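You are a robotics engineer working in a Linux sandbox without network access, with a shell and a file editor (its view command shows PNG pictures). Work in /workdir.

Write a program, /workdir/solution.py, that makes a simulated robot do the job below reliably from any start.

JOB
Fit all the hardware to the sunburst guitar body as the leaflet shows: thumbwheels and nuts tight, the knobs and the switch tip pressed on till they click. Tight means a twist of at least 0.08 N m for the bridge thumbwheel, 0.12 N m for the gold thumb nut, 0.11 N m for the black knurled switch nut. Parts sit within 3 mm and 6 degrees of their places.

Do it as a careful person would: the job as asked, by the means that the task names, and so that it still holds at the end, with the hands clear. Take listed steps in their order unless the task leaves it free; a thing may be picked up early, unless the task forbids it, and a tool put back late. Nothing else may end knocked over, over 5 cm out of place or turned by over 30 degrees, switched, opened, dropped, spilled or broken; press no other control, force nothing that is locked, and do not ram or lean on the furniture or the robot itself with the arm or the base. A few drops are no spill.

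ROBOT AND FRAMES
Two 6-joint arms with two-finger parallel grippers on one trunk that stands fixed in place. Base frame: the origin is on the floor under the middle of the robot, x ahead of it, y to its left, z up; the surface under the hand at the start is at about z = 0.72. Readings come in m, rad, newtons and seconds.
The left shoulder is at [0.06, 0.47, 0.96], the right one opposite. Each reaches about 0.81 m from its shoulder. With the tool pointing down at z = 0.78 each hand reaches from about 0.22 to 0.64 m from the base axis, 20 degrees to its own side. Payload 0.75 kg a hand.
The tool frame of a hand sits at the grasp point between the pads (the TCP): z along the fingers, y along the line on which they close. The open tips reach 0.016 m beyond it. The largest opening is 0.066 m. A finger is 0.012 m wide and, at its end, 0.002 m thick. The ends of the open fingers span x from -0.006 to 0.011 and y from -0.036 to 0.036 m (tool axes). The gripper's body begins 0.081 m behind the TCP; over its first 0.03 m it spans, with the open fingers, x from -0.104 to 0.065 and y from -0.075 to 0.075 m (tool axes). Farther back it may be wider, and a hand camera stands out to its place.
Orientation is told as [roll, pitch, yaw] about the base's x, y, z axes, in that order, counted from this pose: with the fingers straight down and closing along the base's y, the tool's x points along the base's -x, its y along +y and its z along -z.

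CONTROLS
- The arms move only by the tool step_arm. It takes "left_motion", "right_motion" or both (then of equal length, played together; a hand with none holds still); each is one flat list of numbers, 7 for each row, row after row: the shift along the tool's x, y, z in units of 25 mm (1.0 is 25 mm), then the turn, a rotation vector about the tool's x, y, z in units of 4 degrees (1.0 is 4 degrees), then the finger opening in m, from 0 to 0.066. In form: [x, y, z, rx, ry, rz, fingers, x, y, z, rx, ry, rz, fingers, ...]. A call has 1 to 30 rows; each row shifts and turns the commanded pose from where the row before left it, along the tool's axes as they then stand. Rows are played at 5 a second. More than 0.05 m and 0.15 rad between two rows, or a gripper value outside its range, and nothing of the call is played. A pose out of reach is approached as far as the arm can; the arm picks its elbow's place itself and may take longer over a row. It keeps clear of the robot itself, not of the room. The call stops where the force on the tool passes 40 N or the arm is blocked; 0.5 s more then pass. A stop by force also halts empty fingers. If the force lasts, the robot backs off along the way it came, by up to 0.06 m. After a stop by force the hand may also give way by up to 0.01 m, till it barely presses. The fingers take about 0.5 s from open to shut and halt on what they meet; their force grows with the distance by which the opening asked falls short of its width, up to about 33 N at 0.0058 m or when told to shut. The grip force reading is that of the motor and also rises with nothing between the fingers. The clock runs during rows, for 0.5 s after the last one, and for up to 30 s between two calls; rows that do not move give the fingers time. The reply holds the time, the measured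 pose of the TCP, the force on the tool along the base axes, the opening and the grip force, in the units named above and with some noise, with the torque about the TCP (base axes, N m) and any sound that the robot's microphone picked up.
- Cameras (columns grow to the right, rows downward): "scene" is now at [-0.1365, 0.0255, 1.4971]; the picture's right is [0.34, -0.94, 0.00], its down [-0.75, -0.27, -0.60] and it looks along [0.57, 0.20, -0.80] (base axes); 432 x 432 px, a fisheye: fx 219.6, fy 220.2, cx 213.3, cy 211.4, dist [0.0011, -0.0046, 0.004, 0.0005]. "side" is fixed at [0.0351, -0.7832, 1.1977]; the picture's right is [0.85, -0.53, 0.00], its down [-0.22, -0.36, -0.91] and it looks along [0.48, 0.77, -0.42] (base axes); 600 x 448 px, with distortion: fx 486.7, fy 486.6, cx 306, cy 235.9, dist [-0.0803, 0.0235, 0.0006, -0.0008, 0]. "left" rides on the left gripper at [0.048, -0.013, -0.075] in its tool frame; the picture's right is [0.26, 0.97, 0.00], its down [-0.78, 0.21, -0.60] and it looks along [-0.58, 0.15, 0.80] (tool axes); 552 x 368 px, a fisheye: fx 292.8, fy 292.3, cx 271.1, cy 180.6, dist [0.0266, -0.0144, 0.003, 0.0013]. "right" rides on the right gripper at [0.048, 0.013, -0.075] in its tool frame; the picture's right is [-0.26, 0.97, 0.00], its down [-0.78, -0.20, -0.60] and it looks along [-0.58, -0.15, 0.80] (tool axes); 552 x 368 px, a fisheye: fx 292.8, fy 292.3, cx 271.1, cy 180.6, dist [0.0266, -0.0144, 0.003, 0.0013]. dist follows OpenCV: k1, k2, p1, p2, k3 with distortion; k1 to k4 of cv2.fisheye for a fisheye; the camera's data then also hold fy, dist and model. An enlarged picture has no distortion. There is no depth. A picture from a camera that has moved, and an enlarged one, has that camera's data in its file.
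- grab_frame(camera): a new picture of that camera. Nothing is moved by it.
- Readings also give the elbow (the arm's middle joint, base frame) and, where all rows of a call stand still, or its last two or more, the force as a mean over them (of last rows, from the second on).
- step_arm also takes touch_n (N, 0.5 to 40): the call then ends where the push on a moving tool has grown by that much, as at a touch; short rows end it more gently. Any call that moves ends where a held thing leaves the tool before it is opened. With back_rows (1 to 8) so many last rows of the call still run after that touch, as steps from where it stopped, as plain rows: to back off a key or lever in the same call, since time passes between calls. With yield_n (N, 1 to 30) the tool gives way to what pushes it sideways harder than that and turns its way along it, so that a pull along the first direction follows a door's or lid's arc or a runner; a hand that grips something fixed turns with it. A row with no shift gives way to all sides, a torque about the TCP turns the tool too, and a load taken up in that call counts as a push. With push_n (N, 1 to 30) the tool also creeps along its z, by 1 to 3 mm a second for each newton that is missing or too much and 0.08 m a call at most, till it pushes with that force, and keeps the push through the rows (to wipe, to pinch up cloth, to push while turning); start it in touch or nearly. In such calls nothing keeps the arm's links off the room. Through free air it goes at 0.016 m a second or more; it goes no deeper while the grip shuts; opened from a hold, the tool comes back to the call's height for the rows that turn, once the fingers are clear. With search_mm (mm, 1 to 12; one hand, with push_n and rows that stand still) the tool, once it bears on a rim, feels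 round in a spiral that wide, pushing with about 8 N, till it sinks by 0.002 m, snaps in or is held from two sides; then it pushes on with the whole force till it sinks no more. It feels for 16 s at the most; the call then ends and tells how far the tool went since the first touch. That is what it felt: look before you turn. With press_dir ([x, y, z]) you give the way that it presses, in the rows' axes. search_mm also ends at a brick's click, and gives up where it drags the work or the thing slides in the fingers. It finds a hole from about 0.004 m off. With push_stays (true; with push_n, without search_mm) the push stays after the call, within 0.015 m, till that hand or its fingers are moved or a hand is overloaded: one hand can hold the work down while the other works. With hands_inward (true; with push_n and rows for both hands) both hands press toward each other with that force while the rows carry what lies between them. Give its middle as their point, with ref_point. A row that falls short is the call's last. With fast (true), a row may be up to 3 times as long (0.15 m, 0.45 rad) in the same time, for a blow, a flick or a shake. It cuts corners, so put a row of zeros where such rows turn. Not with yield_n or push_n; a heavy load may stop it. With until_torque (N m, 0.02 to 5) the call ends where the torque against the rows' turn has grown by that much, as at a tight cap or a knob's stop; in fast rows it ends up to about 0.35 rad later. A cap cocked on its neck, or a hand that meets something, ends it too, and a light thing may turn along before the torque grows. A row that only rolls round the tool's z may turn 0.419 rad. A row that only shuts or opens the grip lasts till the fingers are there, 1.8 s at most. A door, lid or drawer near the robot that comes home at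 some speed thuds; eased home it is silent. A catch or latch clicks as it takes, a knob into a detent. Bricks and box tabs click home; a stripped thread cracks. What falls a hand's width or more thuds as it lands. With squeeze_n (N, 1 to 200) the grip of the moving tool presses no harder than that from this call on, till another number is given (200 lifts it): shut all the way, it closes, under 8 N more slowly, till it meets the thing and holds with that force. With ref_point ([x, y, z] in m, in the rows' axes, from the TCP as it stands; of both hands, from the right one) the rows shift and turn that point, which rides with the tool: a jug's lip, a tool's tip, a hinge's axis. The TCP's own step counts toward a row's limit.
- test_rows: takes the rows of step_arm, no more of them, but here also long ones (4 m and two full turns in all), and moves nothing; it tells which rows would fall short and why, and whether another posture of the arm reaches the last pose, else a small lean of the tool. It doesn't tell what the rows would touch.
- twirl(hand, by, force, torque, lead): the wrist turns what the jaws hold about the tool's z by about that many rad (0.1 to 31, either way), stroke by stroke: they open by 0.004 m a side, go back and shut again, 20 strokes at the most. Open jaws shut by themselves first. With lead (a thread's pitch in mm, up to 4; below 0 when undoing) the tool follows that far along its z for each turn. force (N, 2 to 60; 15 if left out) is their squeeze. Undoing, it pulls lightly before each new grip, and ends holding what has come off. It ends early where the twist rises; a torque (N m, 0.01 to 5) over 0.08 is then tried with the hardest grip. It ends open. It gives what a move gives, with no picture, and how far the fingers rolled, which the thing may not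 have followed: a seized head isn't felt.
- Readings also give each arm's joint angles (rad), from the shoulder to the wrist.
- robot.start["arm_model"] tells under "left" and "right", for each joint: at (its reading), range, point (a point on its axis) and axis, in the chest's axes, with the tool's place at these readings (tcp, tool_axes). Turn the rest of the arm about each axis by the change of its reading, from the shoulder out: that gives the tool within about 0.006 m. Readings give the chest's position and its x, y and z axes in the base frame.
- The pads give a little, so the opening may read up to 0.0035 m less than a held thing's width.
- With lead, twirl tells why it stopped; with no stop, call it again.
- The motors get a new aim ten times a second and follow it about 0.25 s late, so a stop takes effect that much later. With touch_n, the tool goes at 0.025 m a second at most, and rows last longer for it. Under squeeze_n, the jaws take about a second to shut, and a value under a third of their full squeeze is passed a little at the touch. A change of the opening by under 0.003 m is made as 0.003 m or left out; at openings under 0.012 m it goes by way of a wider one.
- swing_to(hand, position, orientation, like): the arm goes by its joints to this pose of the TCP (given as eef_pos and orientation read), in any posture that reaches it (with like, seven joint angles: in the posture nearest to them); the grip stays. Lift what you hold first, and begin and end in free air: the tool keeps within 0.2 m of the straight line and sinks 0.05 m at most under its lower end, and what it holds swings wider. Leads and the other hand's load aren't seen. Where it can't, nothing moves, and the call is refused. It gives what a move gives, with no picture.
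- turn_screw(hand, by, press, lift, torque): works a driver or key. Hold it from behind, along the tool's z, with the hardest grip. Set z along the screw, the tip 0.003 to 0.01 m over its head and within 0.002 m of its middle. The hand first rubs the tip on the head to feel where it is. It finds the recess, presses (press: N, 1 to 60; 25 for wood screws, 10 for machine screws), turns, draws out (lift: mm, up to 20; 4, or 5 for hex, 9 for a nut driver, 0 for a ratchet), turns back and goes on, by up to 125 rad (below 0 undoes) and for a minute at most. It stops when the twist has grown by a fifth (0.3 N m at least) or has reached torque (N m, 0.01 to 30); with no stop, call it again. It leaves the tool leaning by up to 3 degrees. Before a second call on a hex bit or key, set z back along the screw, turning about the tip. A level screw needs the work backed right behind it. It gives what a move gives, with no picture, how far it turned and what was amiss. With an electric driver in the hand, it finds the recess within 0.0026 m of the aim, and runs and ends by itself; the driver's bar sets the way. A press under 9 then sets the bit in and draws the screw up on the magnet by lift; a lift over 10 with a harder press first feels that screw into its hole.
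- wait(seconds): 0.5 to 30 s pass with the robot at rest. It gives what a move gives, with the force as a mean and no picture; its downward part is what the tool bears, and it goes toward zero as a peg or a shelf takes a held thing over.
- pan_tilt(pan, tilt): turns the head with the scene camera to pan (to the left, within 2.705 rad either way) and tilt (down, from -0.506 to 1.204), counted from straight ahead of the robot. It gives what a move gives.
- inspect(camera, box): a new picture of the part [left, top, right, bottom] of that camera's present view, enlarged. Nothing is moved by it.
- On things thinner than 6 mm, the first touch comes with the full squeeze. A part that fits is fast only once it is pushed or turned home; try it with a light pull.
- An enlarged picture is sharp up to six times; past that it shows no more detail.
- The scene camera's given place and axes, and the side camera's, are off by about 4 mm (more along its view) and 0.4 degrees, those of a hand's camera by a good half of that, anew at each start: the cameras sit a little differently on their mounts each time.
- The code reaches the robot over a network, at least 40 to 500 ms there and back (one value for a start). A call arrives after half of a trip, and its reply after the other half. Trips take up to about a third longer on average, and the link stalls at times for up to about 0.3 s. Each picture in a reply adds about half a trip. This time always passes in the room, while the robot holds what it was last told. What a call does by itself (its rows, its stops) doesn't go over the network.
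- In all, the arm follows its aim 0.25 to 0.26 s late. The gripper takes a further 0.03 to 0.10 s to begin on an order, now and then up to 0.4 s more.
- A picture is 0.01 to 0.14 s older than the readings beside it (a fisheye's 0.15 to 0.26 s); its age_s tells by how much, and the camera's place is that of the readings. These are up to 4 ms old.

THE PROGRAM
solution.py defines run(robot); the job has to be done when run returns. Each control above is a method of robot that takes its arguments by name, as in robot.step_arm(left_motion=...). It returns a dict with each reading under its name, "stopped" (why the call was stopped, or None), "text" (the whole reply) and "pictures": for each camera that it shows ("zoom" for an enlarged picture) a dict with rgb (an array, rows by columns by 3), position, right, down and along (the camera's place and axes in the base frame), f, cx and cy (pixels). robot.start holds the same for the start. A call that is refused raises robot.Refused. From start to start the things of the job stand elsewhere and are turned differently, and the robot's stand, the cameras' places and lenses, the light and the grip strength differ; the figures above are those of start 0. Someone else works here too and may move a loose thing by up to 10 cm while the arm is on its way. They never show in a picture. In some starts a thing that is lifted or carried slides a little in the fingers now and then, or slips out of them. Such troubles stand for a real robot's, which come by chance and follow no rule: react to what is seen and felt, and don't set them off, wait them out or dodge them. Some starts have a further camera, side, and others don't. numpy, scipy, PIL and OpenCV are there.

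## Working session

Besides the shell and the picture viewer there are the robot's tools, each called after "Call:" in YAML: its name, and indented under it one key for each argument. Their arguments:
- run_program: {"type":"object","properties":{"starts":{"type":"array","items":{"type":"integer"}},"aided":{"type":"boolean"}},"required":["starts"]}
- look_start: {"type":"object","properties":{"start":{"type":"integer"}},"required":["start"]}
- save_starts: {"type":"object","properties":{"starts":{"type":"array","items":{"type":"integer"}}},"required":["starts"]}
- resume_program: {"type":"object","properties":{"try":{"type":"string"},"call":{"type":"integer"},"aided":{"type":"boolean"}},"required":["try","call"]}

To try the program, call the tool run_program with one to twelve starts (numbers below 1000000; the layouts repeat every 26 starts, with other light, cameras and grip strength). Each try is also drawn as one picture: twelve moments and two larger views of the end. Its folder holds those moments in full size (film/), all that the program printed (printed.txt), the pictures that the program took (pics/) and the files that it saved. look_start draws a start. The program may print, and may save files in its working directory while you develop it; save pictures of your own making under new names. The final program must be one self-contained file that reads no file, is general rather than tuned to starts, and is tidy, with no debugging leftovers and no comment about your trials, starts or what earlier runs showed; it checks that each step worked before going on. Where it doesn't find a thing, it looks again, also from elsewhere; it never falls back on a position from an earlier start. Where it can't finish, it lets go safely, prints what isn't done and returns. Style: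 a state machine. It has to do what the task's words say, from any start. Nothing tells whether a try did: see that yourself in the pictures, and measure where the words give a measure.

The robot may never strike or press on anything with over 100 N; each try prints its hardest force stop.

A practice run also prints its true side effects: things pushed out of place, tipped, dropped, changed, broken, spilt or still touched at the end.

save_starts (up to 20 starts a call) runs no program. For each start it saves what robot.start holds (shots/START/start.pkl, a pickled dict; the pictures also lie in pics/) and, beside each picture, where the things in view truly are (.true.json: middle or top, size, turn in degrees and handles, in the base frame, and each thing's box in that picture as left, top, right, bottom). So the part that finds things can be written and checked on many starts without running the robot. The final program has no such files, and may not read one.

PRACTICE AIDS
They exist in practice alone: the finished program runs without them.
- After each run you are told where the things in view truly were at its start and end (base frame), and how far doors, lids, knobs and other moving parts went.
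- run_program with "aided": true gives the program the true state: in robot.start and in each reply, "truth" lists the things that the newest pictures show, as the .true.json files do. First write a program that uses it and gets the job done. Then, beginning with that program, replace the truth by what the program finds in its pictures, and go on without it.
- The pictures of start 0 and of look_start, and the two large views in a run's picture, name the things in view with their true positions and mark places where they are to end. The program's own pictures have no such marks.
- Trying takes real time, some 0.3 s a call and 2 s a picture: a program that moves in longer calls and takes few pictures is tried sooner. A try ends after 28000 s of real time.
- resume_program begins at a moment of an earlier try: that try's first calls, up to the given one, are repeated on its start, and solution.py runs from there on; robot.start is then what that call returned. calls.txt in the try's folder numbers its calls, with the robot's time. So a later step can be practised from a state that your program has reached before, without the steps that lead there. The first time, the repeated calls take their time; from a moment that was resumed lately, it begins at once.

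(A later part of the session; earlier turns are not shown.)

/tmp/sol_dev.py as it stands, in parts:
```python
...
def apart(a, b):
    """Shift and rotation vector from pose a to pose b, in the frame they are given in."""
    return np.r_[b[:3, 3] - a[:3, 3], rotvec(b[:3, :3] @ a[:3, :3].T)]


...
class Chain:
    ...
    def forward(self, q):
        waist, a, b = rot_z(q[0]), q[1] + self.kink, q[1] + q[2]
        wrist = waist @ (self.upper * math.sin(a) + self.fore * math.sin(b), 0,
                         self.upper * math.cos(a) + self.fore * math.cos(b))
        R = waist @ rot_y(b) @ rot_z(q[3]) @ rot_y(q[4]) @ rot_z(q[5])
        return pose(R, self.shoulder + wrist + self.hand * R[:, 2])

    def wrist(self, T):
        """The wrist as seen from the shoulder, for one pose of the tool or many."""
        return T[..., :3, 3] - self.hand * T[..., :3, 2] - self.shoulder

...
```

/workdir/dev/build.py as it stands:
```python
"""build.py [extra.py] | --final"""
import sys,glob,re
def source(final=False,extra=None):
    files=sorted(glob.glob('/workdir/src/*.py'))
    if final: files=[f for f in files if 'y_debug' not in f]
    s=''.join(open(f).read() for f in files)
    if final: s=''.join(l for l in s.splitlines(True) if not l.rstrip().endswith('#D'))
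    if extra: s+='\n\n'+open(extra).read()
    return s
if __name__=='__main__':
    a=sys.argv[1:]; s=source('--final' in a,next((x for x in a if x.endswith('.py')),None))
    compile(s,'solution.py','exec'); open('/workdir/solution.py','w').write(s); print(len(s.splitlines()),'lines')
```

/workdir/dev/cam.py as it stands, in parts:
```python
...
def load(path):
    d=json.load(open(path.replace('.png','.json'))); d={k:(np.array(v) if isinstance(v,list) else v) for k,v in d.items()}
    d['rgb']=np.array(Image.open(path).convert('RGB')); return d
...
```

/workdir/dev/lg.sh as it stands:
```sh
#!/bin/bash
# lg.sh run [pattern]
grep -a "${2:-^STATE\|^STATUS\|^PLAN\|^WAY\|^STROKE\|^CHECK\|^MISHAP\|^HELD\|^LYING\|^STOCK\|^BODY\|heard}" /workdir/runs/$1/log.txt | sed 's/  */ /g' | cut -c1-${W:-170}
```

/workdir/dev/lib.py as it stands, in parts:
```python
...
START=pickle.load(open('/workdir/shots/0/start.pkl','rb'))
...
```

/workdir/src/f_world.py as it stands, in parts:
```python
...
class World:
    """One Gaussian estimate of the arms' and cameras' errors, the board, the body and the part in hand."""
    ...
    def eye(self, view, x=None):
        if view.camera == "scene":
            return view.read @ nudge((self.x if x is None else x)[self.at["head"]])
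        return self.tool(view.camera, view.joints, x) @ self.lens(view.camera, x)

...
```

```bash
cd /workdir && cat > /tmp/an.py <<'EOF'
exec(open('/workdir/dev/lib.py').read())
import re
np.set_printoptions(precision=1,suppress=True,linewidth=200)
w=World(START); data=[]
for d in sorted(glob.glob('/workdir/runs/021_start*')):
    prev=None; pic=None; seq=[]; cache={}
    for l in open(d+'/log.txt',errors='ignore'):
        m=re.match(r'picture (\d+) (\w+)',l)
        if m:
            pic=int(m[1]); prev=None if prev is None else (*prev[:2],True); continue
        m=re.match(r'([LR]) t ([\d.]+) rows (\d+) (miss|touch) (\[([^\]]*)\])?',l)
        if not m: continue
        if m[4]=='touch' or not m[5]: prev=None; continue
        miss=np.array(m[6].split(),float)*1e-3; side='left' if m[1]=='L' else 'right'
        if prev is not None and int(m[3])==1 and not prev[2] and prev[0]==side:
            if pic not in cache: cache[pic]=pickle.load(open(d+'/v/%04d.pkl'%pic,'rb'))[0]['all_joints']
            q=cache[pic][side]; ch=w.chain[side]; T=ch.forward(q)
            J=np.array([apart(T,ch.forward(q+e))/1e-5 for e in np.eye(6)*1e-5]).T
            data.append(np.r_[int(d.split('start')[1]),side=='left',math.hypot(*ch.wrist(T)[:2]),np.linalg.solve(J,-prev[1])*1e3,np.linalg.solve(J,miss)*1e3,-prev[1][2]*1e3,miss[2]*1e3])
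        prev=(side,miss,False)
D=np.array(data); print(len(D)); pickle.dump(D,open('/tmp/D.pkl','wb'))
for j in range(6):
    c,m=D[:,3+j],D[:,9+j]; s=np.sign(c)
    print('joint',j,'rms change %.1f miss %.1f'%(c.std(),m.std()),' '.join('|c|<%g: n%d over %.1f sd %.1f;'%(b,((abs(c)>=a)&(abs(c)<b)).sum(),(m*s)[(abs(c)>=a)&(abs(c)<b)].mean(),(m*s)[(abs(c)>=a)&(abs(c)<b)].std()) for a,b in((0,.6),(.6,2),(2,5),(5,50))))
for st in np.unique(D[:,0]):
    for side in (0,1):
        k=(D[:,0]==st)&(D[:,1]==side)
        if k.sum()>9: print(int(st),side,k.sum(),'reach %.2f'%D[k,2].mean(),'over',(D[k,9:15]*np.sign(D[k,3:9])).mean(0),'z over %.1f rms %.1f'%((D[k,16]*np.sign(D[k,15])).mean(),D[k,16].std()))
EOF
python3 /tmp/an.py; sed -n 1,60p dev/j4.py | cut -c1-200
```

```text
998
joint 0 rms change 4.7 miss 1.7 |c|<0.6: n242 over -0.2 sd 1.1; |c|<2: n345 over 0.1 sd 1.5; |c|<5: n262 over -0.2 sd 2.0; |c|<50: n149 over -1.4 sd 2.1;
joint 1 rms change 10.1 miss 4.1 |c|<0.6: n110 over 0.2 sd 2.3; |c|<2: n194 over 0.3 sd 2.9; |c|<5: n252 over -0.2 sd 3.5; |c|<50: n441 over -1.8 sd 4.8;
joint 2 rms change 16.9 miss 7.6 |c|<0.6: n50 over -1.8 sd 5.9; |c|<2: n134 over 1.4 sd 5.1; |c|<5: n235 over 0.4 sd 5.7; |c|<50: n549 over -2.0 sd 8.1;
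joint 3 rms change 13.1 miss 5.1 |c|<0.6: n95 over 0.5 sd 3.2; |c|<2: n214 over 1.1 sd 3.3; |c|<5: n286 over 0.6 sd 3.7; |c|<50: n394 over -0.9 sd 5.8;
joint 4 rms change 16.5 miss 6.4 |c|<0.6: n69 over 1.3 sd 4.3; |c|<2: n165 over 1.2 sd 5.3; |c|<5: n228 over 0.4 sd 5.1; |c|<50: n503 over -2.1 sd 6.9;
joint 5 rms change 14.2 miss 5.7 |c|<0.6: n75 over -0.3 sd 3.2; |c|<2: n180 over 0.8 sd 4.6; |c|<5: n280 over 0.6 sd 4.9; |c|<50: n451 over -0.8 sd 6.2;
28 0 34 reach 0.46 over [-0.2  0.1  0.8  0.1 -0.4 -1.2] z over 0.0 rms 1.2
28 1 21 reach 0.50 over [-0.3 -1.7 -1.1 -0.6 -1.3  0.8] z over -0.4 rms 1.5
29 0 12 reach 0.48 over [ 0.8 -0.4 -2.9 -0.3 -4.   1.9] z over -0.1 rms 0.9
29 1 66 reach 0.55 over [-0.2  0.5 -1.   2.  -0.2  1.1] z over 0.5 rms 2.1
30 0 54 reach 0.52 over [-0.4 -0.8 -2.5  0.1 -1.9  0.6] z over 0.3 rms 1.6
30 1 77 reach 0.55 over [-0.3 -1.2 -2.1 -0.3 -1.1  0.1] z over 0.1 rms 1.8
32 0 127 reach 0.55 over [ 0.4 -0.4 -2.   0.2 -0.1 -0.2] z over 0.1 rms 1.6
33 0 25 reach 0.35 over [-0.3 -2.5 -3.1 -2.1 -3.6 -1.8] z over -0.6 rms 1.2
33 1 37 reach 0.51 over [-0.1 -0.4 -1.   0.4 -1.4 -0. ] z over 0.1 rms 1.4
35 0 54 reach 0.53 over [-0.7 -0.1  0.8 -0.   0.2 -0.3] z over 0.0 rms 1.0
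35 1 22 reach 0.49 over [ 0.2 -1.7 -3.2 -1.3 -2.5 -3.8] z over -0.2 rms 0.9
36 0 69 reach 0.40 over [-0.1 -1.6 -1.1 -0.1 -2.6  0.4] z over -0.2 rms 1.0
36 1 51 reach 0.41 over [-0.8 -2.8 -2.9 -1.  -3.3 -0.8] z over -0.0 rms 0.9
37 0 12 reach 0.51 over [-0.2 -0.6 -1.  -0.9 -0.9  0.7] z over -0.1 rms 1.1
37 1 27 reach 0.53 over [-0.6 -0.4 -1.1 -0.6 -0.3 -2.2] z over 0.4 rms 1.3
38 0 51 reach 0.51 over [-0.5 -1.2 -0.5  0.7 -0.6  0.9] z over 0.3 rms 1.8
38 1 34 reach 0.53 over [-0.9 -0.5 -1.4 -0.  -1.3 -0.7] z over -0.4 rms 1.6
39 0 24 reach 0.52 over [-0.1 -0.1  1.4 -0.3 -0.8 -0.4] z over -0.3 rms 1.8
39 1 43 reach 0.52 over [-0.7 -1.6 -1.6  0.3 -1.  -0.3] z over -0.0 rms 1.7
56 0 68 reach 0.50 over [-0.3  0.2 -0.1 -0.5 -0.3 -0.2] z over 0.3 rms 1.2
56 1 26 reach 0.52 over [-0.7 -1.9 -5.  -0.9 -3.3 -2.6] z over -0.3 rms 1.1
61 0 20 reach 0.55 over [-0.3  0.6 -0.1  0.2  0.8  0.7] z over 0.3 rms 1.2
61 1 38 reach 0.55 over [-0.6  0.   0.1 -0.3  0.2 -0.5] z over -0.5 rms 1.8
from lib import *
from scipy.optimize import minimize
np.set_printoptions(precision=2,suppress=True,linewidth=220,sign=' ',floatmode='fixed')
S=(26,27,28,29,30,61); w=World(START); D=[]
for s in S:
    L=pickle.load(open(f'/workdir/runs/020_start{s}/data.pkl','rb')); cmd=np.array([l['cmd'] for l in L]); q=np.array([l['q'] for l in L]); tag=np.array([l['tag'] for l in L])
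    for k in (0,1):
        ch=w.chain[SIDES[k]]; T=ch.forward(q[0,k]); B=rot_z(q[0,k,0]).T
        J=np.array([B@(carry(ch.forward(q[0,k]+e*1e-4),np.array([0,0,.012]))-carry(T,np.array([0,0,.012])))/1e-4 for e in np.eye(6)]).T
        D.append((cmd[:,k]*1e3,q[:,k]*1e3,J,np.hypot(*ch.wrist(T)[:2]),ch.stretch(T)))
def errs(p,old=False):
    out=[]
    for cmd,q,J,reach,st in D:
        band=np.array([p[0],p[1]*reach,p[2],p[3],p[4],p[5]]); soft=np.array([p[6],p[7],p[8],p[6],p[6],p[6]]); gain=p[9]
        if old: band=np.array([2.3,2+21*st,10-11*st,2.2,2.4,2.2])
        mid=cmd[0]-q[0]-band*np.sign(cmd[0]-cmd[1]); E=[]
        for i in range(1,len(q)):
            drift=q[i-1]+soft*np.clip(cmd[i]-cmd[i-1],-2*band,2*band)
            pred=np.clip(drift,cmd[i]-mid-band,cmd[i]-mid+band); e=q[i]-pred; E.append(J@e)
            lag=cmd[i]-q[i]-mid; sl=np.sign(pred-drift); 
            inn=np.where(sl!=0,lag-sl*band,lag-np.clip(lag,-band,band))
            mid=mid+max(gain,1/(i+1))*inn
        out.append(E)
    return np.array(out)
def rep(n,p,old=False):
    E=errs(p,old); print(n,np.array(p),'\n   stair',np.sqrt((E[:,3:50]**2).mean((0,1))),'rev',np.sqrt((E[:,52:81]**2).mean((0,1))),'rand',np.sqrt((E[:,82:]**2).mean((0,1))),'max',abs(E[:,52:]).max((0,
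rep('old',[0]*9+[.8],True)
p0=[2,30,6.3,3,4,2,0,0,0,.35]; rep('new',p0)
r=minimize(lambda p:(errs(p)**2).mean(),[2,30,6.3,3,4,2,.1,.1,.1,.35],method='Nelder-Mead',options=dict(maxfev=500)); rep('fit',r.x)
```

```bash
cd /workdir && cat > /tmp/an2.py <<'EOF'
exec(open('/workdir/dev/lib.py').read())
import re
np.set_printoptions(precision=1,suppress=True,linewidth=200)
w=World(START); seqs=[]
for d in sorted(glob.glob('/workdir/runs/021_start*')):
    pic=None; seq=[]; cache={}
    def flush():
        global seq
        if len(seq)>2: seqs.append(seq)
        seq=[]
    for l in open(d+'/log.txt',errors='ignore'):
        m=re.match(r'picture (\d+) (\w+)',l)
        if m: pic=int(m[1]); flush(); continue
        m=re.match(r'([LR]) t ([\d.]+) rows (\d+) (miss|touch) (\[([^\]]*)\])?.*?F \[([^\]]*)\]',l)
        if not m: continue
        if m[4]=='touch' or not m[5] or pic is None: flush(); continue
        if int(m[3])>1: flush()
        miss=np.array(m[6].split(),float)*1e-3; side='left' if m[1]=='L' else 'right'
        if pic not in cache: cache[pic]=pickle.load(open(d+'/v/%04d.pkl'%pic,'rb'))[0]['all_joints']
        q=cache[pic][side]; ch=w.chain[side]; T=ch.forward(q)
        J=np.array([apart(T,ch.forward(q+e))/1e-5 for e in np.eye(6)*1e-5]).T
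        F=np.array(m[7].split(),float)
        seq.append(np.r_[int(d.split('start')[1]),math.hypot(*ch.wrist(T)[:2]),np.linalg.solve(J,miss)*1e3,miss[2]*1e3,(J[:3].T@F)])
big=[s for s in seqs if max(abs(r[8]) for r in s[1:])>3.6]
print(len(seqs),len(big))
for s in big[:22]:
    s=np.array(s); print(int(s[0,0]),'r%.2f'%s[0,1],'z',s[:,8],'sh',s[:,3],'el',s[:,4],'wr',s[:,6],'tau_sh',s[:,10],'tau_el',s[:,11])
R=[]
for s in seqs:
    s=np.array(s)
    for i in range(2,len(s)):
        R.append((s[0,1],*(-s[i-2,2:8]),*(-s[i-1,2:8]),*s[i,2:9]))
R=np.array(R); far=R[:,0]>0.5
for j in (1,2):
  a,b,m=R[:,1+j],R[:,7+j],R[:,13+j]
  for name,k in (('same',a*b>0),('rev',a*b<0)):
    k=k&far&(abs(a)>.6)&(abs(b)>.6); print('joint',j,name,k.sum(),'over %.1f sd %.1f'%((m*np.sign(b))[k].mean(),(m*np.sign(b))[k].std()),'z rms %.1f'%R[k,19].std())
EOF
python3 /tmp/an2.py
```

```text
110 12
29 r0.59 z [-2.3  1.3  1.2 -4.2] sh [ 0.6 -2.1 -0.7  0.8] el [ 4.1 -1.6 -1.5  9.9] wr [ 2.1  3.5  0.7 -5.9] tau_sh [ 0.2  2.2 -1.5 -1.8] tau_el [ 1.8  0.9 -0.7 -1.9]
29 r0.59 z [ 0.2  2.   1.7 -1.2  5.9] sh [  2.2  -0.   -0.8   2.1 -15.2] el [-6.4 -6.2 -3.8  0.3 13.7] wr [ 11.7   1.8  -1.7   2.5 -14.2] tau_sh [-0.4 -0.1 -0.1 -3.3  0.4] tau_el [-2.7 -2.4 -2.  -3.  -1.7]
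29 r0.59 z [ 1.9 -2.2  7.2] sh [ 0.3  1.1 -2.3] el [ -6.7   7.7 -20.7] wr [ 1.8 -9.5 11.4] tau_sh [-2.1 -2.2  2. ] tau_el [-1.6 -2.1  1.6]
29 r0.59 z [-3.2  4.  -1.2  1.7  0.2] sh [  1.  -10.   10.1  -0.7  -1.4] el [  7.    7.9 -18.4  -4.8   5.5] wr [-1.6 -2.6  7.7  1.  -7.7] tau_sh [ 0.4  2.4  0.2  0.4 -1.6] tau_el [ 2.   0.8  1.8 -2.2 -1.2]
30 r0.58 z [ 1.3 -3.9  0.9  2.6 -1.4] sh [ 0.6  2.7 -1.6  1.1  3.2] el [ -5.    7.1  -0.  -11.   -1.6] wr [ 4.6 -3.4  7.5  3.7 -2.7] tau_sh [ 1.5 -0.2  1.7 -0.2 -0.9] tau_el [ 3.  -2.5  0.5  1.2 -2.3]
30 r0.58 z [ 1.1 -3.8 -0.3] sh [-0.8  0.1  0.1] el [-1.5 11.7  0.7] wr [-2.2 -0.8 -1.8] tau_sh [-1.4  0.9  1.1] tau_el [-0.8  2.4 -0.3]
30 r0.55 z [-0.4 -0.1 -1.5  5.6] sh [ 0.3  0.9 -0.2 -3. ] el [-1.1 -1.8  4.  -9.7] wr [11.1 -3.6  0.9  1.5] tau_sh [0.9 0.7 1.9 1.1] tau_el [ 2.5 -0.4  0.   0.4]
30 r0.59 z [-3.2 -1.3  1.2 -4.1 -2.8] sh [ 0.3  1.  -0.8  6.4  5.8] el [ 9.6  1.6 -1.2 -2.3 -2.9] wr [-3.  -0.2  5.8  0.9  1.1] tau_sh [ 0.5 -0.4  1.4  0.2  2.3] tau_el [ 2.1 -0.5  0.1  1.4  1. ]
32 r0.58 z [-3.   2.2  3.6  1.2  0.8] sh [5.6 7.3 5.4 0.6 0.7] el [ -2.4 -22.3 -20.8  -2.5  -5.6] wr [ 3.8  7.3  5.4 -2.   6.5] tau_sh [-0.1  2.5  1.8  0.6  0.4] tau_el [ 1.5  1.5 -0.5 -1.8 -1.7]
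38 r0.59 z [-1.7 -1.7  4.4] sh [-1.9  0.8 -5.8] el [ 9.4  3.5 -2.7] wr [-3.3 -5.1 -0.8] tau_sh [ 1.1 -0.1 -0.4] tau_el [ 2.5  0.4 -1.9]
38 r0.59 z [ 1.3 -2.1  3.8] sh [ 2.9  0.9 -5.8] el [-9.6  4.   0.3] wr [ 5.7 -3.1 -0.6] tau_sh [1.  0.5 1.7] tau_el [ 2.1 -1.9  0.9]
56 r0.59 z [-4.  -1.7  4.8] sh [ 5.5  1.6 -0.7] el [  0.2   2.6 -14.4] wr [ 0.6 -1.7 11.3] tau_sh [0.8 1.8 0.3] tau_el [ 2.1 -0.1 -1.7]
joint 1 same 51 over 0.4 sd 3.3 z rms 1.6
joint 1 rev 52 over -0.2 sd 4.1 z rms 1.9
joint 2 same 75 over 1.7 sd 6.8 z rms 1.5
joint 2 rev 72 over -0.1 sd 7.4 z rms 1.9
```

```bash
cd /workdir && for s in 32 35; do echo == $s; W=150 dev/lg.sh 021_start$s | sed -n '/switch tip/,$p' | grep -av "^STATE \(NEXT\|PLAN\|CARRY\)" | head -48; done
```

```text
== 32
STOCK 19 cream pickup boa [ 91 312 1] 0 q0.60; switch tip boa [ 134 -281 5] 89 q0.63; switch nut boa [ 23 -308 0] 1 q0.51
PLAN washer right from board [ -90.1 -274.8 8.1] lean 1.11 cost 3.1 9.6 tilt 40 exact True skew 0 gap 46 arc 0
STATE PICK washer tries 1 real 288 cpu 42.9 pic 30
LYING washer board True 0.992 [ -0.1 -0.6 -0. -22.4 -8.8 -0.8]
STATUS xyz [-173.9 -190.2 -6.5] axis [-0.7 0. ] yaw -32 q 0.628
HELD 30.3 [-3.3 0. -0.4 -8.5 -6.5 7.2] 0.628
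WAY goal 6.23 0 [ 86.2 -90.9 4.5]
STATE INSERT washer tries 1 real 356 cpu 43.7 pic 35
STATUS xyz [-1.3 -0.8 25.7] axis [0.6 0.5] yaw 45 q 0.604
STATUS xyz [-2.7 -0.8 9.6] axis [0.8 0.5] yaw 45.2 q 0.545
STATUS xyz [2.2 2.6 9.9] axis [-0.6 -0.3] yaw 45.1 q 0.565
STATUS xyz [0.5 3.1 9.4] axis [-0.2 -0.3] yaw 45 q 0.573
STATUS xyz [-0.4 -0.4 5.1] axis [0.3 0. ] yaw 45.2 q 0.598
STATE RELEASE washer tries 1 real 457 cpu 45 pic 45
STATE CHECK washer tries 1 real 465 cpu 45 pic 45
CHECK washer seen True q 0.845 xyz [-0.5 -0.3 0.5] axis [-0.1 -0. ] yaw 45.2 fastened False
STOCK 19 cream pickup boa [ 91 312 1] 0 q0.60; switch tip boa [ 134 -281 5] 89 q0.63
PLAN switch nut right from board [ 23. -307.8 0.2] lean 0.69 cost 3.91 21.5 tilt 46 exact True skew 0 gap 28.3 arc 0
STATE PICK switch nut tries 1 real 501 cpu 49 pic 51
LYING switch nut board True 0.707 [-1.7 1.4 0.8 8. 9.8 0.2]
STATUS xyz [ -63.8 -224.8 -13.7] axis [0.8 0.1] yaw -15.1 q 0.832
HELD 15.6 [-1.9 0. 1. 0.1 -3.6 -0.1] 0.832
WAY goal 17.3 0 [ 86.2 -90.9 7.4]
STATE INSERT switch nut tries 1 real 545 cpu 50.1 pic 57
STATUS xyz [-0.3 3. 24.3] axis [ 0.5 -0.3] yaw 65.9 q 0.814
STATUS xyz [-0.7 -0.6 15.8] axis [-0.3 -0.3] yaw 65.7 q 0.815
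STATUS xyz [-0.2 -1.4 9.1] axis [-0.1 0.1] yaw 66.2 q 0.789
STATUS xyz [1.6 2.2 9.8] axis [-0.2 -0.4] yaw 66.2 q 0.732
STATUS xyz [ 0. -0. 7.8] axis [0.1 0.1] yaw 66.2 q 0.831
STROKE 54 of 54 free turns 0.15 strain 0 z 7.25 seen [7.4 7.4]
STATE RELEASE switch nut tries 1 real 659 cpu 51.5 pic 67
STATE CHECK switch nut tries 1 real 666 cpu 51.5 pic 67
CHECK switch nut seen True q 0.825 xyz [-0. 0.1 8. ] axis [0.2 0.1] yaw 66.2 fastened False
STATE REGRIP switch nut tries 2 real 670 cpu 51.8 pic 69
PLAN switch nut right from body [ 86.2 -90.8 8. ] lean 0.261 cost 17.4 21.5 tilt 46 exact True skew 0 gap 24.3 arc 54
STATE SCREW switch nut tries 2 real 697 cpu 52.5 pic 72
STROKE 54 of 54 free turns 0.30 strain 0 z 7.10 seen [7.4 7.4]
STROKE 53.9 of 54 free turns 0.45 strain 0 z 6.95 seen [7.4 7.4]
STROKE 54.2 of 54 free turns 0.60 strain 0 z 6.80 seen [7.4 7.4]
STROKE 53.9 of 54 free turns 0.75 strain 0 z 6.65 seen [7.4 7.4 7.3]
STROKE 54.1 of 54 free turns 0.90 strain 0 z 6.50 seen [7.4 7.4 7.3]
STROKE 54.1 of 54 free turns 1.05 strain 0 z 6.35 seen [7.4 7.4 7.3]
STROKE 53.6 of 54 free turns 1.20 strain 0 z 6.72 seen [7.4 7.3 6.9]
STROKE 53.6 of 54 free turns 1.35 strain 0 z 6.57 seen [7.4 7.3 6.9]
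STROKE 53.3 of 54 free turns 1.50 strain 0 z 6.42 seen [7.4 7.3 6.9]
STROKE 53.9 of 54 free turns 1.65 strain 0 z 6.28 seen [7.3 6.9 6.4]
STROKE 54.1 of 54 free turns 1.80 strain 0 z 6.13 seen [7.3 6.9 6.4]
STROKE 53.5 of 54 free turns 1.94 strain 0 z 5.98 seen [7.3 6.9 6.4]
== 35
STOCK 20 bridge boa [ 95 -310 0] 0 q0.60; switch tip boa [-186 -362 -4] 89 q0.80
PLAN black pickup left from board [-53.9 293.1 0.1] lean 0.635 cost 2.11 9.52 tilt 35 exact True skew 0 gap 50 arc 0
STATE PICK black pickup tries 1 real 285 cpu 33.7 pic 30
LYING black pickup board True 0.776 [ -1.1 -0.6 0.5 -6.1 -10.8 7.1]
STATUS xyz [-57.6 242.1 -17.8] axis [ 0.2 -0.2] yaw 66.6 q 0.755
HELD 37.3 [-0.1 -0. -0.6 2.4 -9.4 -2.7] 0.755
WAY goal 6.34 0 [ 0. 46.1 -14. ]
STATE INSERT black pickup tries 1 real 334 cpu 34.7 pic 35
STATUS xyz [ 0.1 -0.1 19.2] axis [-0.1 0.1] yaw 0.134 q 0.83
STATUS xyz [-0.7 0.4 5.5] axis [ 0.2 -0.1] yaw -0.196 q 0.812
STATUS xyz [-0.1 -0.7 -4.2] axis [-0.2 0.1] yaw 0.0507 q 0.819
STATUS xyz [ 0.5 -1.1 -6.9] axis [-0. 0.5] yaw -0.022 q 0.817
STATUS xyz [ 0.8 -1.2 -13.3] axis [-0.1 0.4] yaw -0.0549 q 0.824
STATE RELEASE black pickup tries 1 real 392 cpu 35.6 pic 45
STATE CHECK black pickup tries 1 real 396 cpu 35.6 pic 45
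CHECK black pickup seen True q 0.779 xyz [ 0.3 -1.2 -14. ] axis [-0.2 0.1] yaw 0.166 fastened False
PLAN copper coil left from board [-143.6 282.7 0.5] lean 1.81 cost 0.689 14.7 tilt 20 exact True skew 0 gap 27.6 arc 0
STATE PICK copper coil tries 1 real 402 cpu 36.8 pic 47
LYING copper coil board True 0.899 [ 0.3 -0.8 0.6 -17.3 -1.6 0.4]
STATUS xyz [-141.5 277.7 -14.5] axis [-0. -0.8] yaw 5.64 q 0.649
HELD 15 [ 0. 0.2 0.7 1.9 1.9 -6.6] 0.649
WAY body 1.84 12.2 [-100. 20. 0.]
PLAN copper coil right from body [-100. 20. 0.] lean 0 cost 2.24 9.6 tilt 35 exact True skew 0 gap 27.6 arc 0
STATE PICK copper coil tries 2 real 468 cpu 39.1 pic 54
LYING copper coil body True 0.934 [-0.2 0.9 1.1 32.2 13.7 6. ]
STATUS xyz [-97.9 18.9 31.1] axis [ 0.7 -1.3] yaw 0.247 q 0.869
HELD 15 [ 0.1 0.4 0.2 2. 0.8 10.3] 0.869
WAY goal 6.62 0 [ 0. 0. -14.]
STATE INSERT copper coil tries 2 real 509 cpu 40.1 pic 59
STATUS xyz [-0.1 0.4 20.1] axis [-0.2 -0. ] yaw -0.315 q 0.982
STATUS xyz [-0.2 -1. 3.4] axis [0. 0.2] yaw -0.159 q 0.942
STATUS xyz [-0.2 -1.2 -4.2] axis [0.2 0.2] yaw -0.112 q 0.958
STATUS xyz [ 0.2 -0.6 -10.1] axis [0.1 0.3] yaw -0.0444 q 0.971
STATUS xyz [ 0.4 -1.2 -13. ] axis [0. 0.2] yaw -0.0112 q 0.975
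STATE RELEASE copper coil tries 2 real 555 cpu 41.4 pic 69
STATE CHECK copper coil tries 2 real 559 cpu 41.4 pic 69
CHECK copper coil seen True q 0.871 xyz [ 0.2 -1. -13.4] axis [0.2 1.7] yaw -0.146 fastened False
PLAN cream pickup left from board [101.8 294.2 0.7] lean 0.758 cost 5.12 15.8 tilt 28 exact True skew -30 gap 62.8 arc 0
STATE PICK cream pickup tries 1 real 565 cpu 43.1 pic 71
LYING cream pickup board True 0.819 [ 0.4 -0.4 0.6 3.4 8.4 2.7]
STATUS xyz [103.4 334. -15.5] axis [ 0.7 -0. ] yaw 24.8 q 0.611
HELD 37.4 [-3.6 0.2 2.5 7.6 -0.3 28.8] 0.611
WAY body 2.18 8.43 [-90. 10. 0.]
PLAN cream pickup right from body [-90. 10. 0.] lean 0 cost 1.43 5.42 tilt 28 exact True skew 0 gap 50 arc 0
STATE PICK cream pickup tries 2 real 639 cpu 46.9 pic 78
LYING cream pickup body True 0.796 [ 0.6 0.7 0.7 1.1 2.1 14.4]
STATUS xyz [-88.8 58.3 29.6] axis [0.3 0.2] yaw 0.842 q 0.539
HELD 37.1 [ 0.7 0.3 0.5 3.3 2.7 -3.2] 0.539
```

```bash
cd /workdir && for s in 38 56 36 29 28; do echo == $s; W=130 dev/lg.sh 021_start$s | sed -n '/switch tip/,$p' | grep -av "^STATE \(NEXT\|PLAN\|CARRY\|PICK\|INSERT\)\|^LYING" | head -24; done
```

```text
== 38
STOCK 20 switch tip boa [ 12 -383 5] 89 q0.87; black knob boa [ -54 -457 3] 86 q0.74; bridge boa [ 135 -288 0] 0 q0.57; jack boa [
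PLAN thumbwheel right from board [-126. -324.8 0. ] lean 0.297 cost 0.121 6.39 tilt 8 exact True skew 0 gap 30.1 arc 0
STATUS xyz [ -89.4 -434.3 -14.4] axis [1.2 0.8] yaw 28.7 q 0.928
HELD 17.9 [ 1. 0.2 -0.5 -2.9 11.1 0.4] 0.928
WAY body 0.121 6.17 [-100. 10. 0.]
PLAN thumbwheel left from body [-100. 10. 0.] lean 0 cost 0.36 3.16 tilt 15 exact True skew 0 gap 30.1 arc 0
STATUS xyz [-62.7 -92.6 30.1] axis [-0.5 -0. ] yaw -60.3 q 1.01
HELD 16.7 [ -1.1 0.1 -0.1 -9.9 -19.1 2.6] 1.01
WAY goal 2.73 0 [-37.1 102. 4.2]
STATUS xyz [ 0.6 -1.1 40.9] axis [0.5 0.5] yaw 59.7 q 0.643
STATUS xyz [-1.9 -0.1 24.6] axis [ 0.6 -0.1] yaw 59.7 q 0.829
STATUS xyz [ 0.5 -0.6 17.8] axis [-0.3 0.3] yaw 59.6 q 0.891
STATUS xyz [ 0.8 -1.4 14.9] axis [-0.1 0.5] yaw 59.7 q 0.911
STATUS xyz [-0.5 -0.9 4.7] axis [0.2 0.3] yaw 59.8 q 0.946
STROKE 198 of 198 free turns 0.55 strain 0 z 3.79 seen [4.2 4.2]
STATE RELEASE thumbwheel tries 2 real 613 cpu 50.1 pic 52
STATE CHECK thumbwheel tries 2 real 617 cpu 50.1 pic 52
CHECK thumbwheel seen True q 0.659 xyz [0.8 0.6 6.1] axis [0.7 2.3] yaw 59.8 fastened False
STATE REGRIP thumbwheel tries 3 real 623 cpu 50.6 pic 54
PLAN thumbwheel left from body [-36.3 102.6 6.1] lean 2.41 cost 2.46 3.16 tilt 8 exact True skew 0 gap 26.1 arc 216
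STATE SCREW thumbwheel tries 3 real 654 cpu 51.4 pic 57
STROKE 216 of 216 free turns 1.15 strain 0 z 3.34 seen [4.2 4.2]
STROKE 216 of 216 free turns 1.75 strain 0 z 2.89 seen [4.2 4.2 4.6]
STROKE 216 of 216 free turns 2.35 strain 0 z 3.14 seen [4.2 4.6 3.8]
== 56
STOCK 19 amber knob boa [-179 -274 -4] 34 q0.87; bridge boa [ 48 -287 1] 2 q0.55; switch tip boa [-139 -296 5] 89 q0.65; jack boa 
PLAN black pickup left from board [-40.1 319.7 -0.1] lean 0.381 cost 3.01 18.7 tilt 40 exact True skew 0 gap 50 arc 0
STATUS xyz [-42.8 269.1 -18.2] axis [ 0.5 -0.4] yaw -86.4 q 0.527
HELD 37.2 [-0.2 0.2 -0.1 -5.8 1.1 -1. ] 0.527
WAY body 3.62 12.1 [-80. -30. 0.]
PLAN black pickup right from body [-80. -30. 0.] lean 0 cost 2.18 9.04 tilt 34 exact True skew 0 gap 50 arc 0
STATUS xyz [-80.1 -76.9 27.8] axis [0.1 0.7] yaw -65.2 q 0.594
HELD 37.2 [ 0.3 -0.2 0.7 5.2 3.9 -2.7] 0.594
WAY goal 5.97 0 [ 0. 46.1 -14. ]
STATUS xyz [ 1.7 -2.4 18.9] axis [0.1 0.5] yaw 0.0352 q 0.619
STATUS xyz [-0.6 -0.7 2.7] axis [0.1 0.1] yaw 0.185 q 0.671
STATUS xyz [-0.6 -0.7 -2.5] axis [0.1 0.4] yaw 0.067 q 0.645
STATUS xyz [-0.7 -0.7 -8.4] axis [0.2 0.3] yaw 0.107 q 0.64
STATUS xyz [ -0.4 -0.5 -12.7] axis [0. 0.2] yaw -0.0547 q 0.641
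STATUS xyz [ 0.2 -0.1 -13. ] axis [-0.1 0.1] yaw -0.0277 q 0.657
STATE RELEASE black pickup tries 2 real 491 cpu 53.1 pic 54
STATE CHECK black pickup tries 2 real 499 cpu 53.1 pic 54
CHECK black pickup seen True q 0.608 xyz [ 0.2 -0.1 -13.3] axis [0.2 0.2] yaw -0.166 fastened False
PLAN copper coil left from board [-113.7 291.6 0. ] lean 3.09 cost 0.853 11.9 tilt 22 exact True skew 0 gap 27.6 arc 0
STATUS xyz [-115.6 285.6 -15.1] axis [0.4 0.1] yaw 2.31 q 0.761
HELD 15.1 [-0.1 0.1 -1.2 -2.7 2.7 2.2] 0.761
WAY body 1.75 9.28 [-80. 80. 0.]
PLAN copper coil right from body [-80. 80. 0.] lean 0 cost 2.39 6.34 tilt 28 exact True skew 0 gap 27.6 arc 0
STATUS xyz [-80. 77.7 30.6] axis [ 0.4 -0. ] yaw 0.0268 q 0.564
== 36
STOCK 20 coil cover boa [-159 309 1] 7 q0.94; switch tip boa [ 135 -293 5] 90 q0.87; bridge boa [ 58 -332 0] 0 q0.61; amber knob b
STOCK 20 coil cover boa [-159 309 1] 7 q0.94; amber knob boa [-188 -268 3] 90 q0.91; switch tip boa [ 135 -293 5] 90 q0.87; bridge
PLAN amber knob right from board [-139.9 -274.6 0.1] lean 0.688 cost 1.16 3.93 tilt 22 exact True skew 0 gap 35.8 arc 0
STATUS xyz [ -52.9 -329.2 -13.5] axis [-0.1 -1.4] yaw -78.3 q 1.01
HELD 22.3 [ -0.9 -0.1 0.2 9. -17.5 -3.6] 1.01
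WAY goal 2.89 0 [-88.1 48. 4.9]
STATUS xyz [ 2. -0.5 29.7] axis [-0.4 -0.2] yaw 60.1 q 0.934
STATUS xyz [ 0.9 0.7 19.2] axis [-0.1 -0.2] yaw 60.2 q 0.906
STATUS xyz [ 0.4 0.9 11.9] axis [-0.2 -0.1] yaw 59.8 q 0.922
STATUS xyz [0.3 0.6 5.9] axis [-0.3 -0.3] yaw 60.3 q 0.912
STATUS xyz [0.2 0.8 6.8] axis [-0.1 -0.2] yaw 60 q 0.939
STATUS xyz [0.5 0.8 5.6] axis [-0.1 -0.2] yaw 60 q 0.944
STATE PRESS amber knob tries 1 real 445 cpu 33.9 pic 51
R t 218 rows 2 touch [ 10.6 24.8 48.9 112.7 -50.3 1.6] F [ 3. 5.6 20.8] Mz 0.02 gap 21.4 grip 32.8 heard: snap
STATE RELEASE amber knob tries 1 real 492 cpu 34 pic 51
STATE CHECK amber knob tries 1 real 500 cpu 34 pic 51
CHECK amber knob seen True q 0.855 xyz [-0. 0.2 2.3] axis [-0.7 -1.2] yaw 60 fastened True
PLAN amber knob right from board [-188.2 -268.5 3.1] lean 90.2 cost 0.389 14.2 tilt 105 exact False skew 0 gap 35.8 arc 0
STATUS xyz [ -99.4 -323.9 -12.8] axis [-57.2 -2.3] yaw 2.3 q 0.746
HELD 22.3 [-1.7 -0.2 -0.4 -0. 14.3 0. ] 0.746
WAY board 0.334 13.1 [ 1.6 -366. 11.9]
PLAN amber knob right from board [ 1.6 -366. 11.9] lean 90 cost 2.41 10.1 tilt 52 exact True skew 0 gap 35.8 arc 0
STATUS xyz [ 87.5 -419.6 -6.2] axis [-57.3 -0. ] yaw -0.0123 q 0.843
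HELD 22.3 [ -2. -0.1 0.2 0.6 -15.2 -0.8] 0.843
== 29
STOCK 20 switch tip boa [-146 -329 5] 90 q0.81
PLAN washer right from board [ -90. -274.5 8.1] lean 1.25 cost 0.223 10.3 tilt 8 exact True skew 0 gap 46 arc 0
STATUS xyz [-176. -190.2 -6.1] axis [-1.8 1.5] yaw 69.5 q 0.783
HELD 30.7 [ 0.8 0. -1.8 33.3 1.8 -4.6] 0.783
WAY body 0.103 9.95 [-100. -160. 0.]
PLAN washer left from body [-100. -160. 0.] lean 0 cost 1.86 6.94 tilt 34 exact True skew 0 gap 46 arc 0
STATUS xyz [-183. -70.4 28.9] axis [ 0.8 -0.7] yaw -59.9 q 0.571
HELD 30.4 [-0.1 0.1 -0.2 8. 24.9 -5.4] 0.571
WAY goal 4.96 0 [ 86.2 -90.9 4.5]
STATUS xyz [-0.5 -1.9 29.7] axis [0.2 0.4] yaw -44.9 q 0.812
STATUS xyz [-2.2 -0.2 14. ] axis [-0. 0.1] yaw -45.4 q 0.787
STATUS xyz [ 0.6 -0.5 7.3] axis [0.1 0.1] yaw -45 q 0.83
STATUS xyz [ 0.6 -0.7 5.6] axis [-0.1 0.2] yaw -45.3 q 0.848
STATUS xyz [-0.5 0.1 5.6] axis [-0.1 0. ] yaw -45.1 q 0.797
STATUS xyz [-0.6 0.3 4.1] axis [-0.1 0. ] yaw -45.1 q 0.789
STATE RELEASE washer tries 2 real 459 cpu 28 pic 54
STATE CHECK washer tries 2 real 464 cpu 28 pic 54
CHECK washer seen True q 1.11 xyz [-0.5 0.4 0.3] axis [-0.1 0.1] yaw -45.1 fastened False
PLAN switch nut right from board [ 4.1 -363. 0.1] lean 0.665 cost 0.141 19.9 tilt 8 exact True skew 0 gap 28.3 arc 0
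STATUS xyz [ -82.6 -276.9 -13.5] axis [ 1.3 -0.2] yaw 12.3 q 0.713
HELD 15.7 [-0.9 0. -0.2 -2.7 6.1 0.4] 0.713
WAY body 0.112 19.7 [-100. -160. 0.]
PLAN switch nut left from body [-100. -160. 0.] lean 0 cost 2.69 16.7 tilt 40 exact True skew 0 gap 28.3 arc 0
STATUS xyz [-183.5 -67.8 29.3] axis [ 0.1 -1. ] yaw -74.9 q 0.773
== 28
STOCK 20 black pickup boa [-155 335 0] 1 q0.61; switch tip boa [ 53 -255 5] 89 q0.73
PLAN thumbwheel right from board [-127.9 -335.8 0. ] lean 0.439 cost 0.552 3.76 tilt 8 exact True skew 0 gap 30.1 arc 0
STATUS xyz [ -90.5 -442. -14.6] axis [-0. 0.6] yaw -76.8 q 0.926
HELD 16.6 [-0.4 -0. -0.8 7.2 4. -1. ] 0.926
WAY goal 3.12 0 [-37.1 102. 4.2]
STATUS xyz [-2.9 0.6 39. ] axis [0.4 0.2] yaw -41.7 q 0.598
STATUS xyz [-0.9 -1.5 23.6] axis [0.4 0.4] yaw -41.6 q 0.761
STATUS xyz [ 0.8 0.8 19.7] axis [-0.2 -0.2] yaw -42.1 q 0.799
STATUS xyz [ 0.3 -0.3 16. ] axis [0.3 0. ] yaw -42 q 0.782
STATUS xyz [ 0.5 0.2 10.2] axis [ 0.2 -0.1] yaw -42.1 q 0.78
STATUS xyz [-0.3 0.4 6. ] axis [-0. 0.2] yaw -42.1 q 0.756
STATUS xyz [-0.3 0.3 5.8] axis [-0.2 0.1] yaw -42.1 q 0.751
STROKE 167 of 168 free turns 0.47 strain 0 z 3.85 seen [4.2 4.2]
STATE RELEASE thumbwheel tries 1 real 398 cpu 26.5 pic 49
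STATE CHECK thumbwheel tries 1 real 401 cpu 26.5 pic 49
CHECK thumbwheel seen True q 0.891 xyz [-0.5 0.4 5.4] axis [ 0.3 -0.8] yaw -42.1 fastened False
STATE REGRIP thumbwheel tries 2 real 405 cpu 26.7 pic 51
PLAN thumbwheel left from body [-37.6 102.4 5.4] lean 0.865 cost 1.54 3.76 tilt 0 exact True skew 0 gap 26.1 arc 282
STATE SCREW thumbwheel tries 2 real 443 cpu 27.5 pic 54
STROKE 282 of 282 free turns 1.25 strain 0 z 3.26 seen [4.2 4.2]
STROKE 282 of 282 free turns 2.03 strain 0 z 2.68 seen [4.2 4.2 4.3]
STROKE 277 of 277 free turns 2.80 strain 0 z 2.80 seen [4.2 4.3 4.1]
STROKE 83 of 100 stiff turns 3.03 strain 1 z 2.63 seen [4.3 4.1 3.1]
STROKE 6.28 of 40 stiff turns 3.05 strain 2 z 2.61 seen [4.1 3.1 5. ]
```

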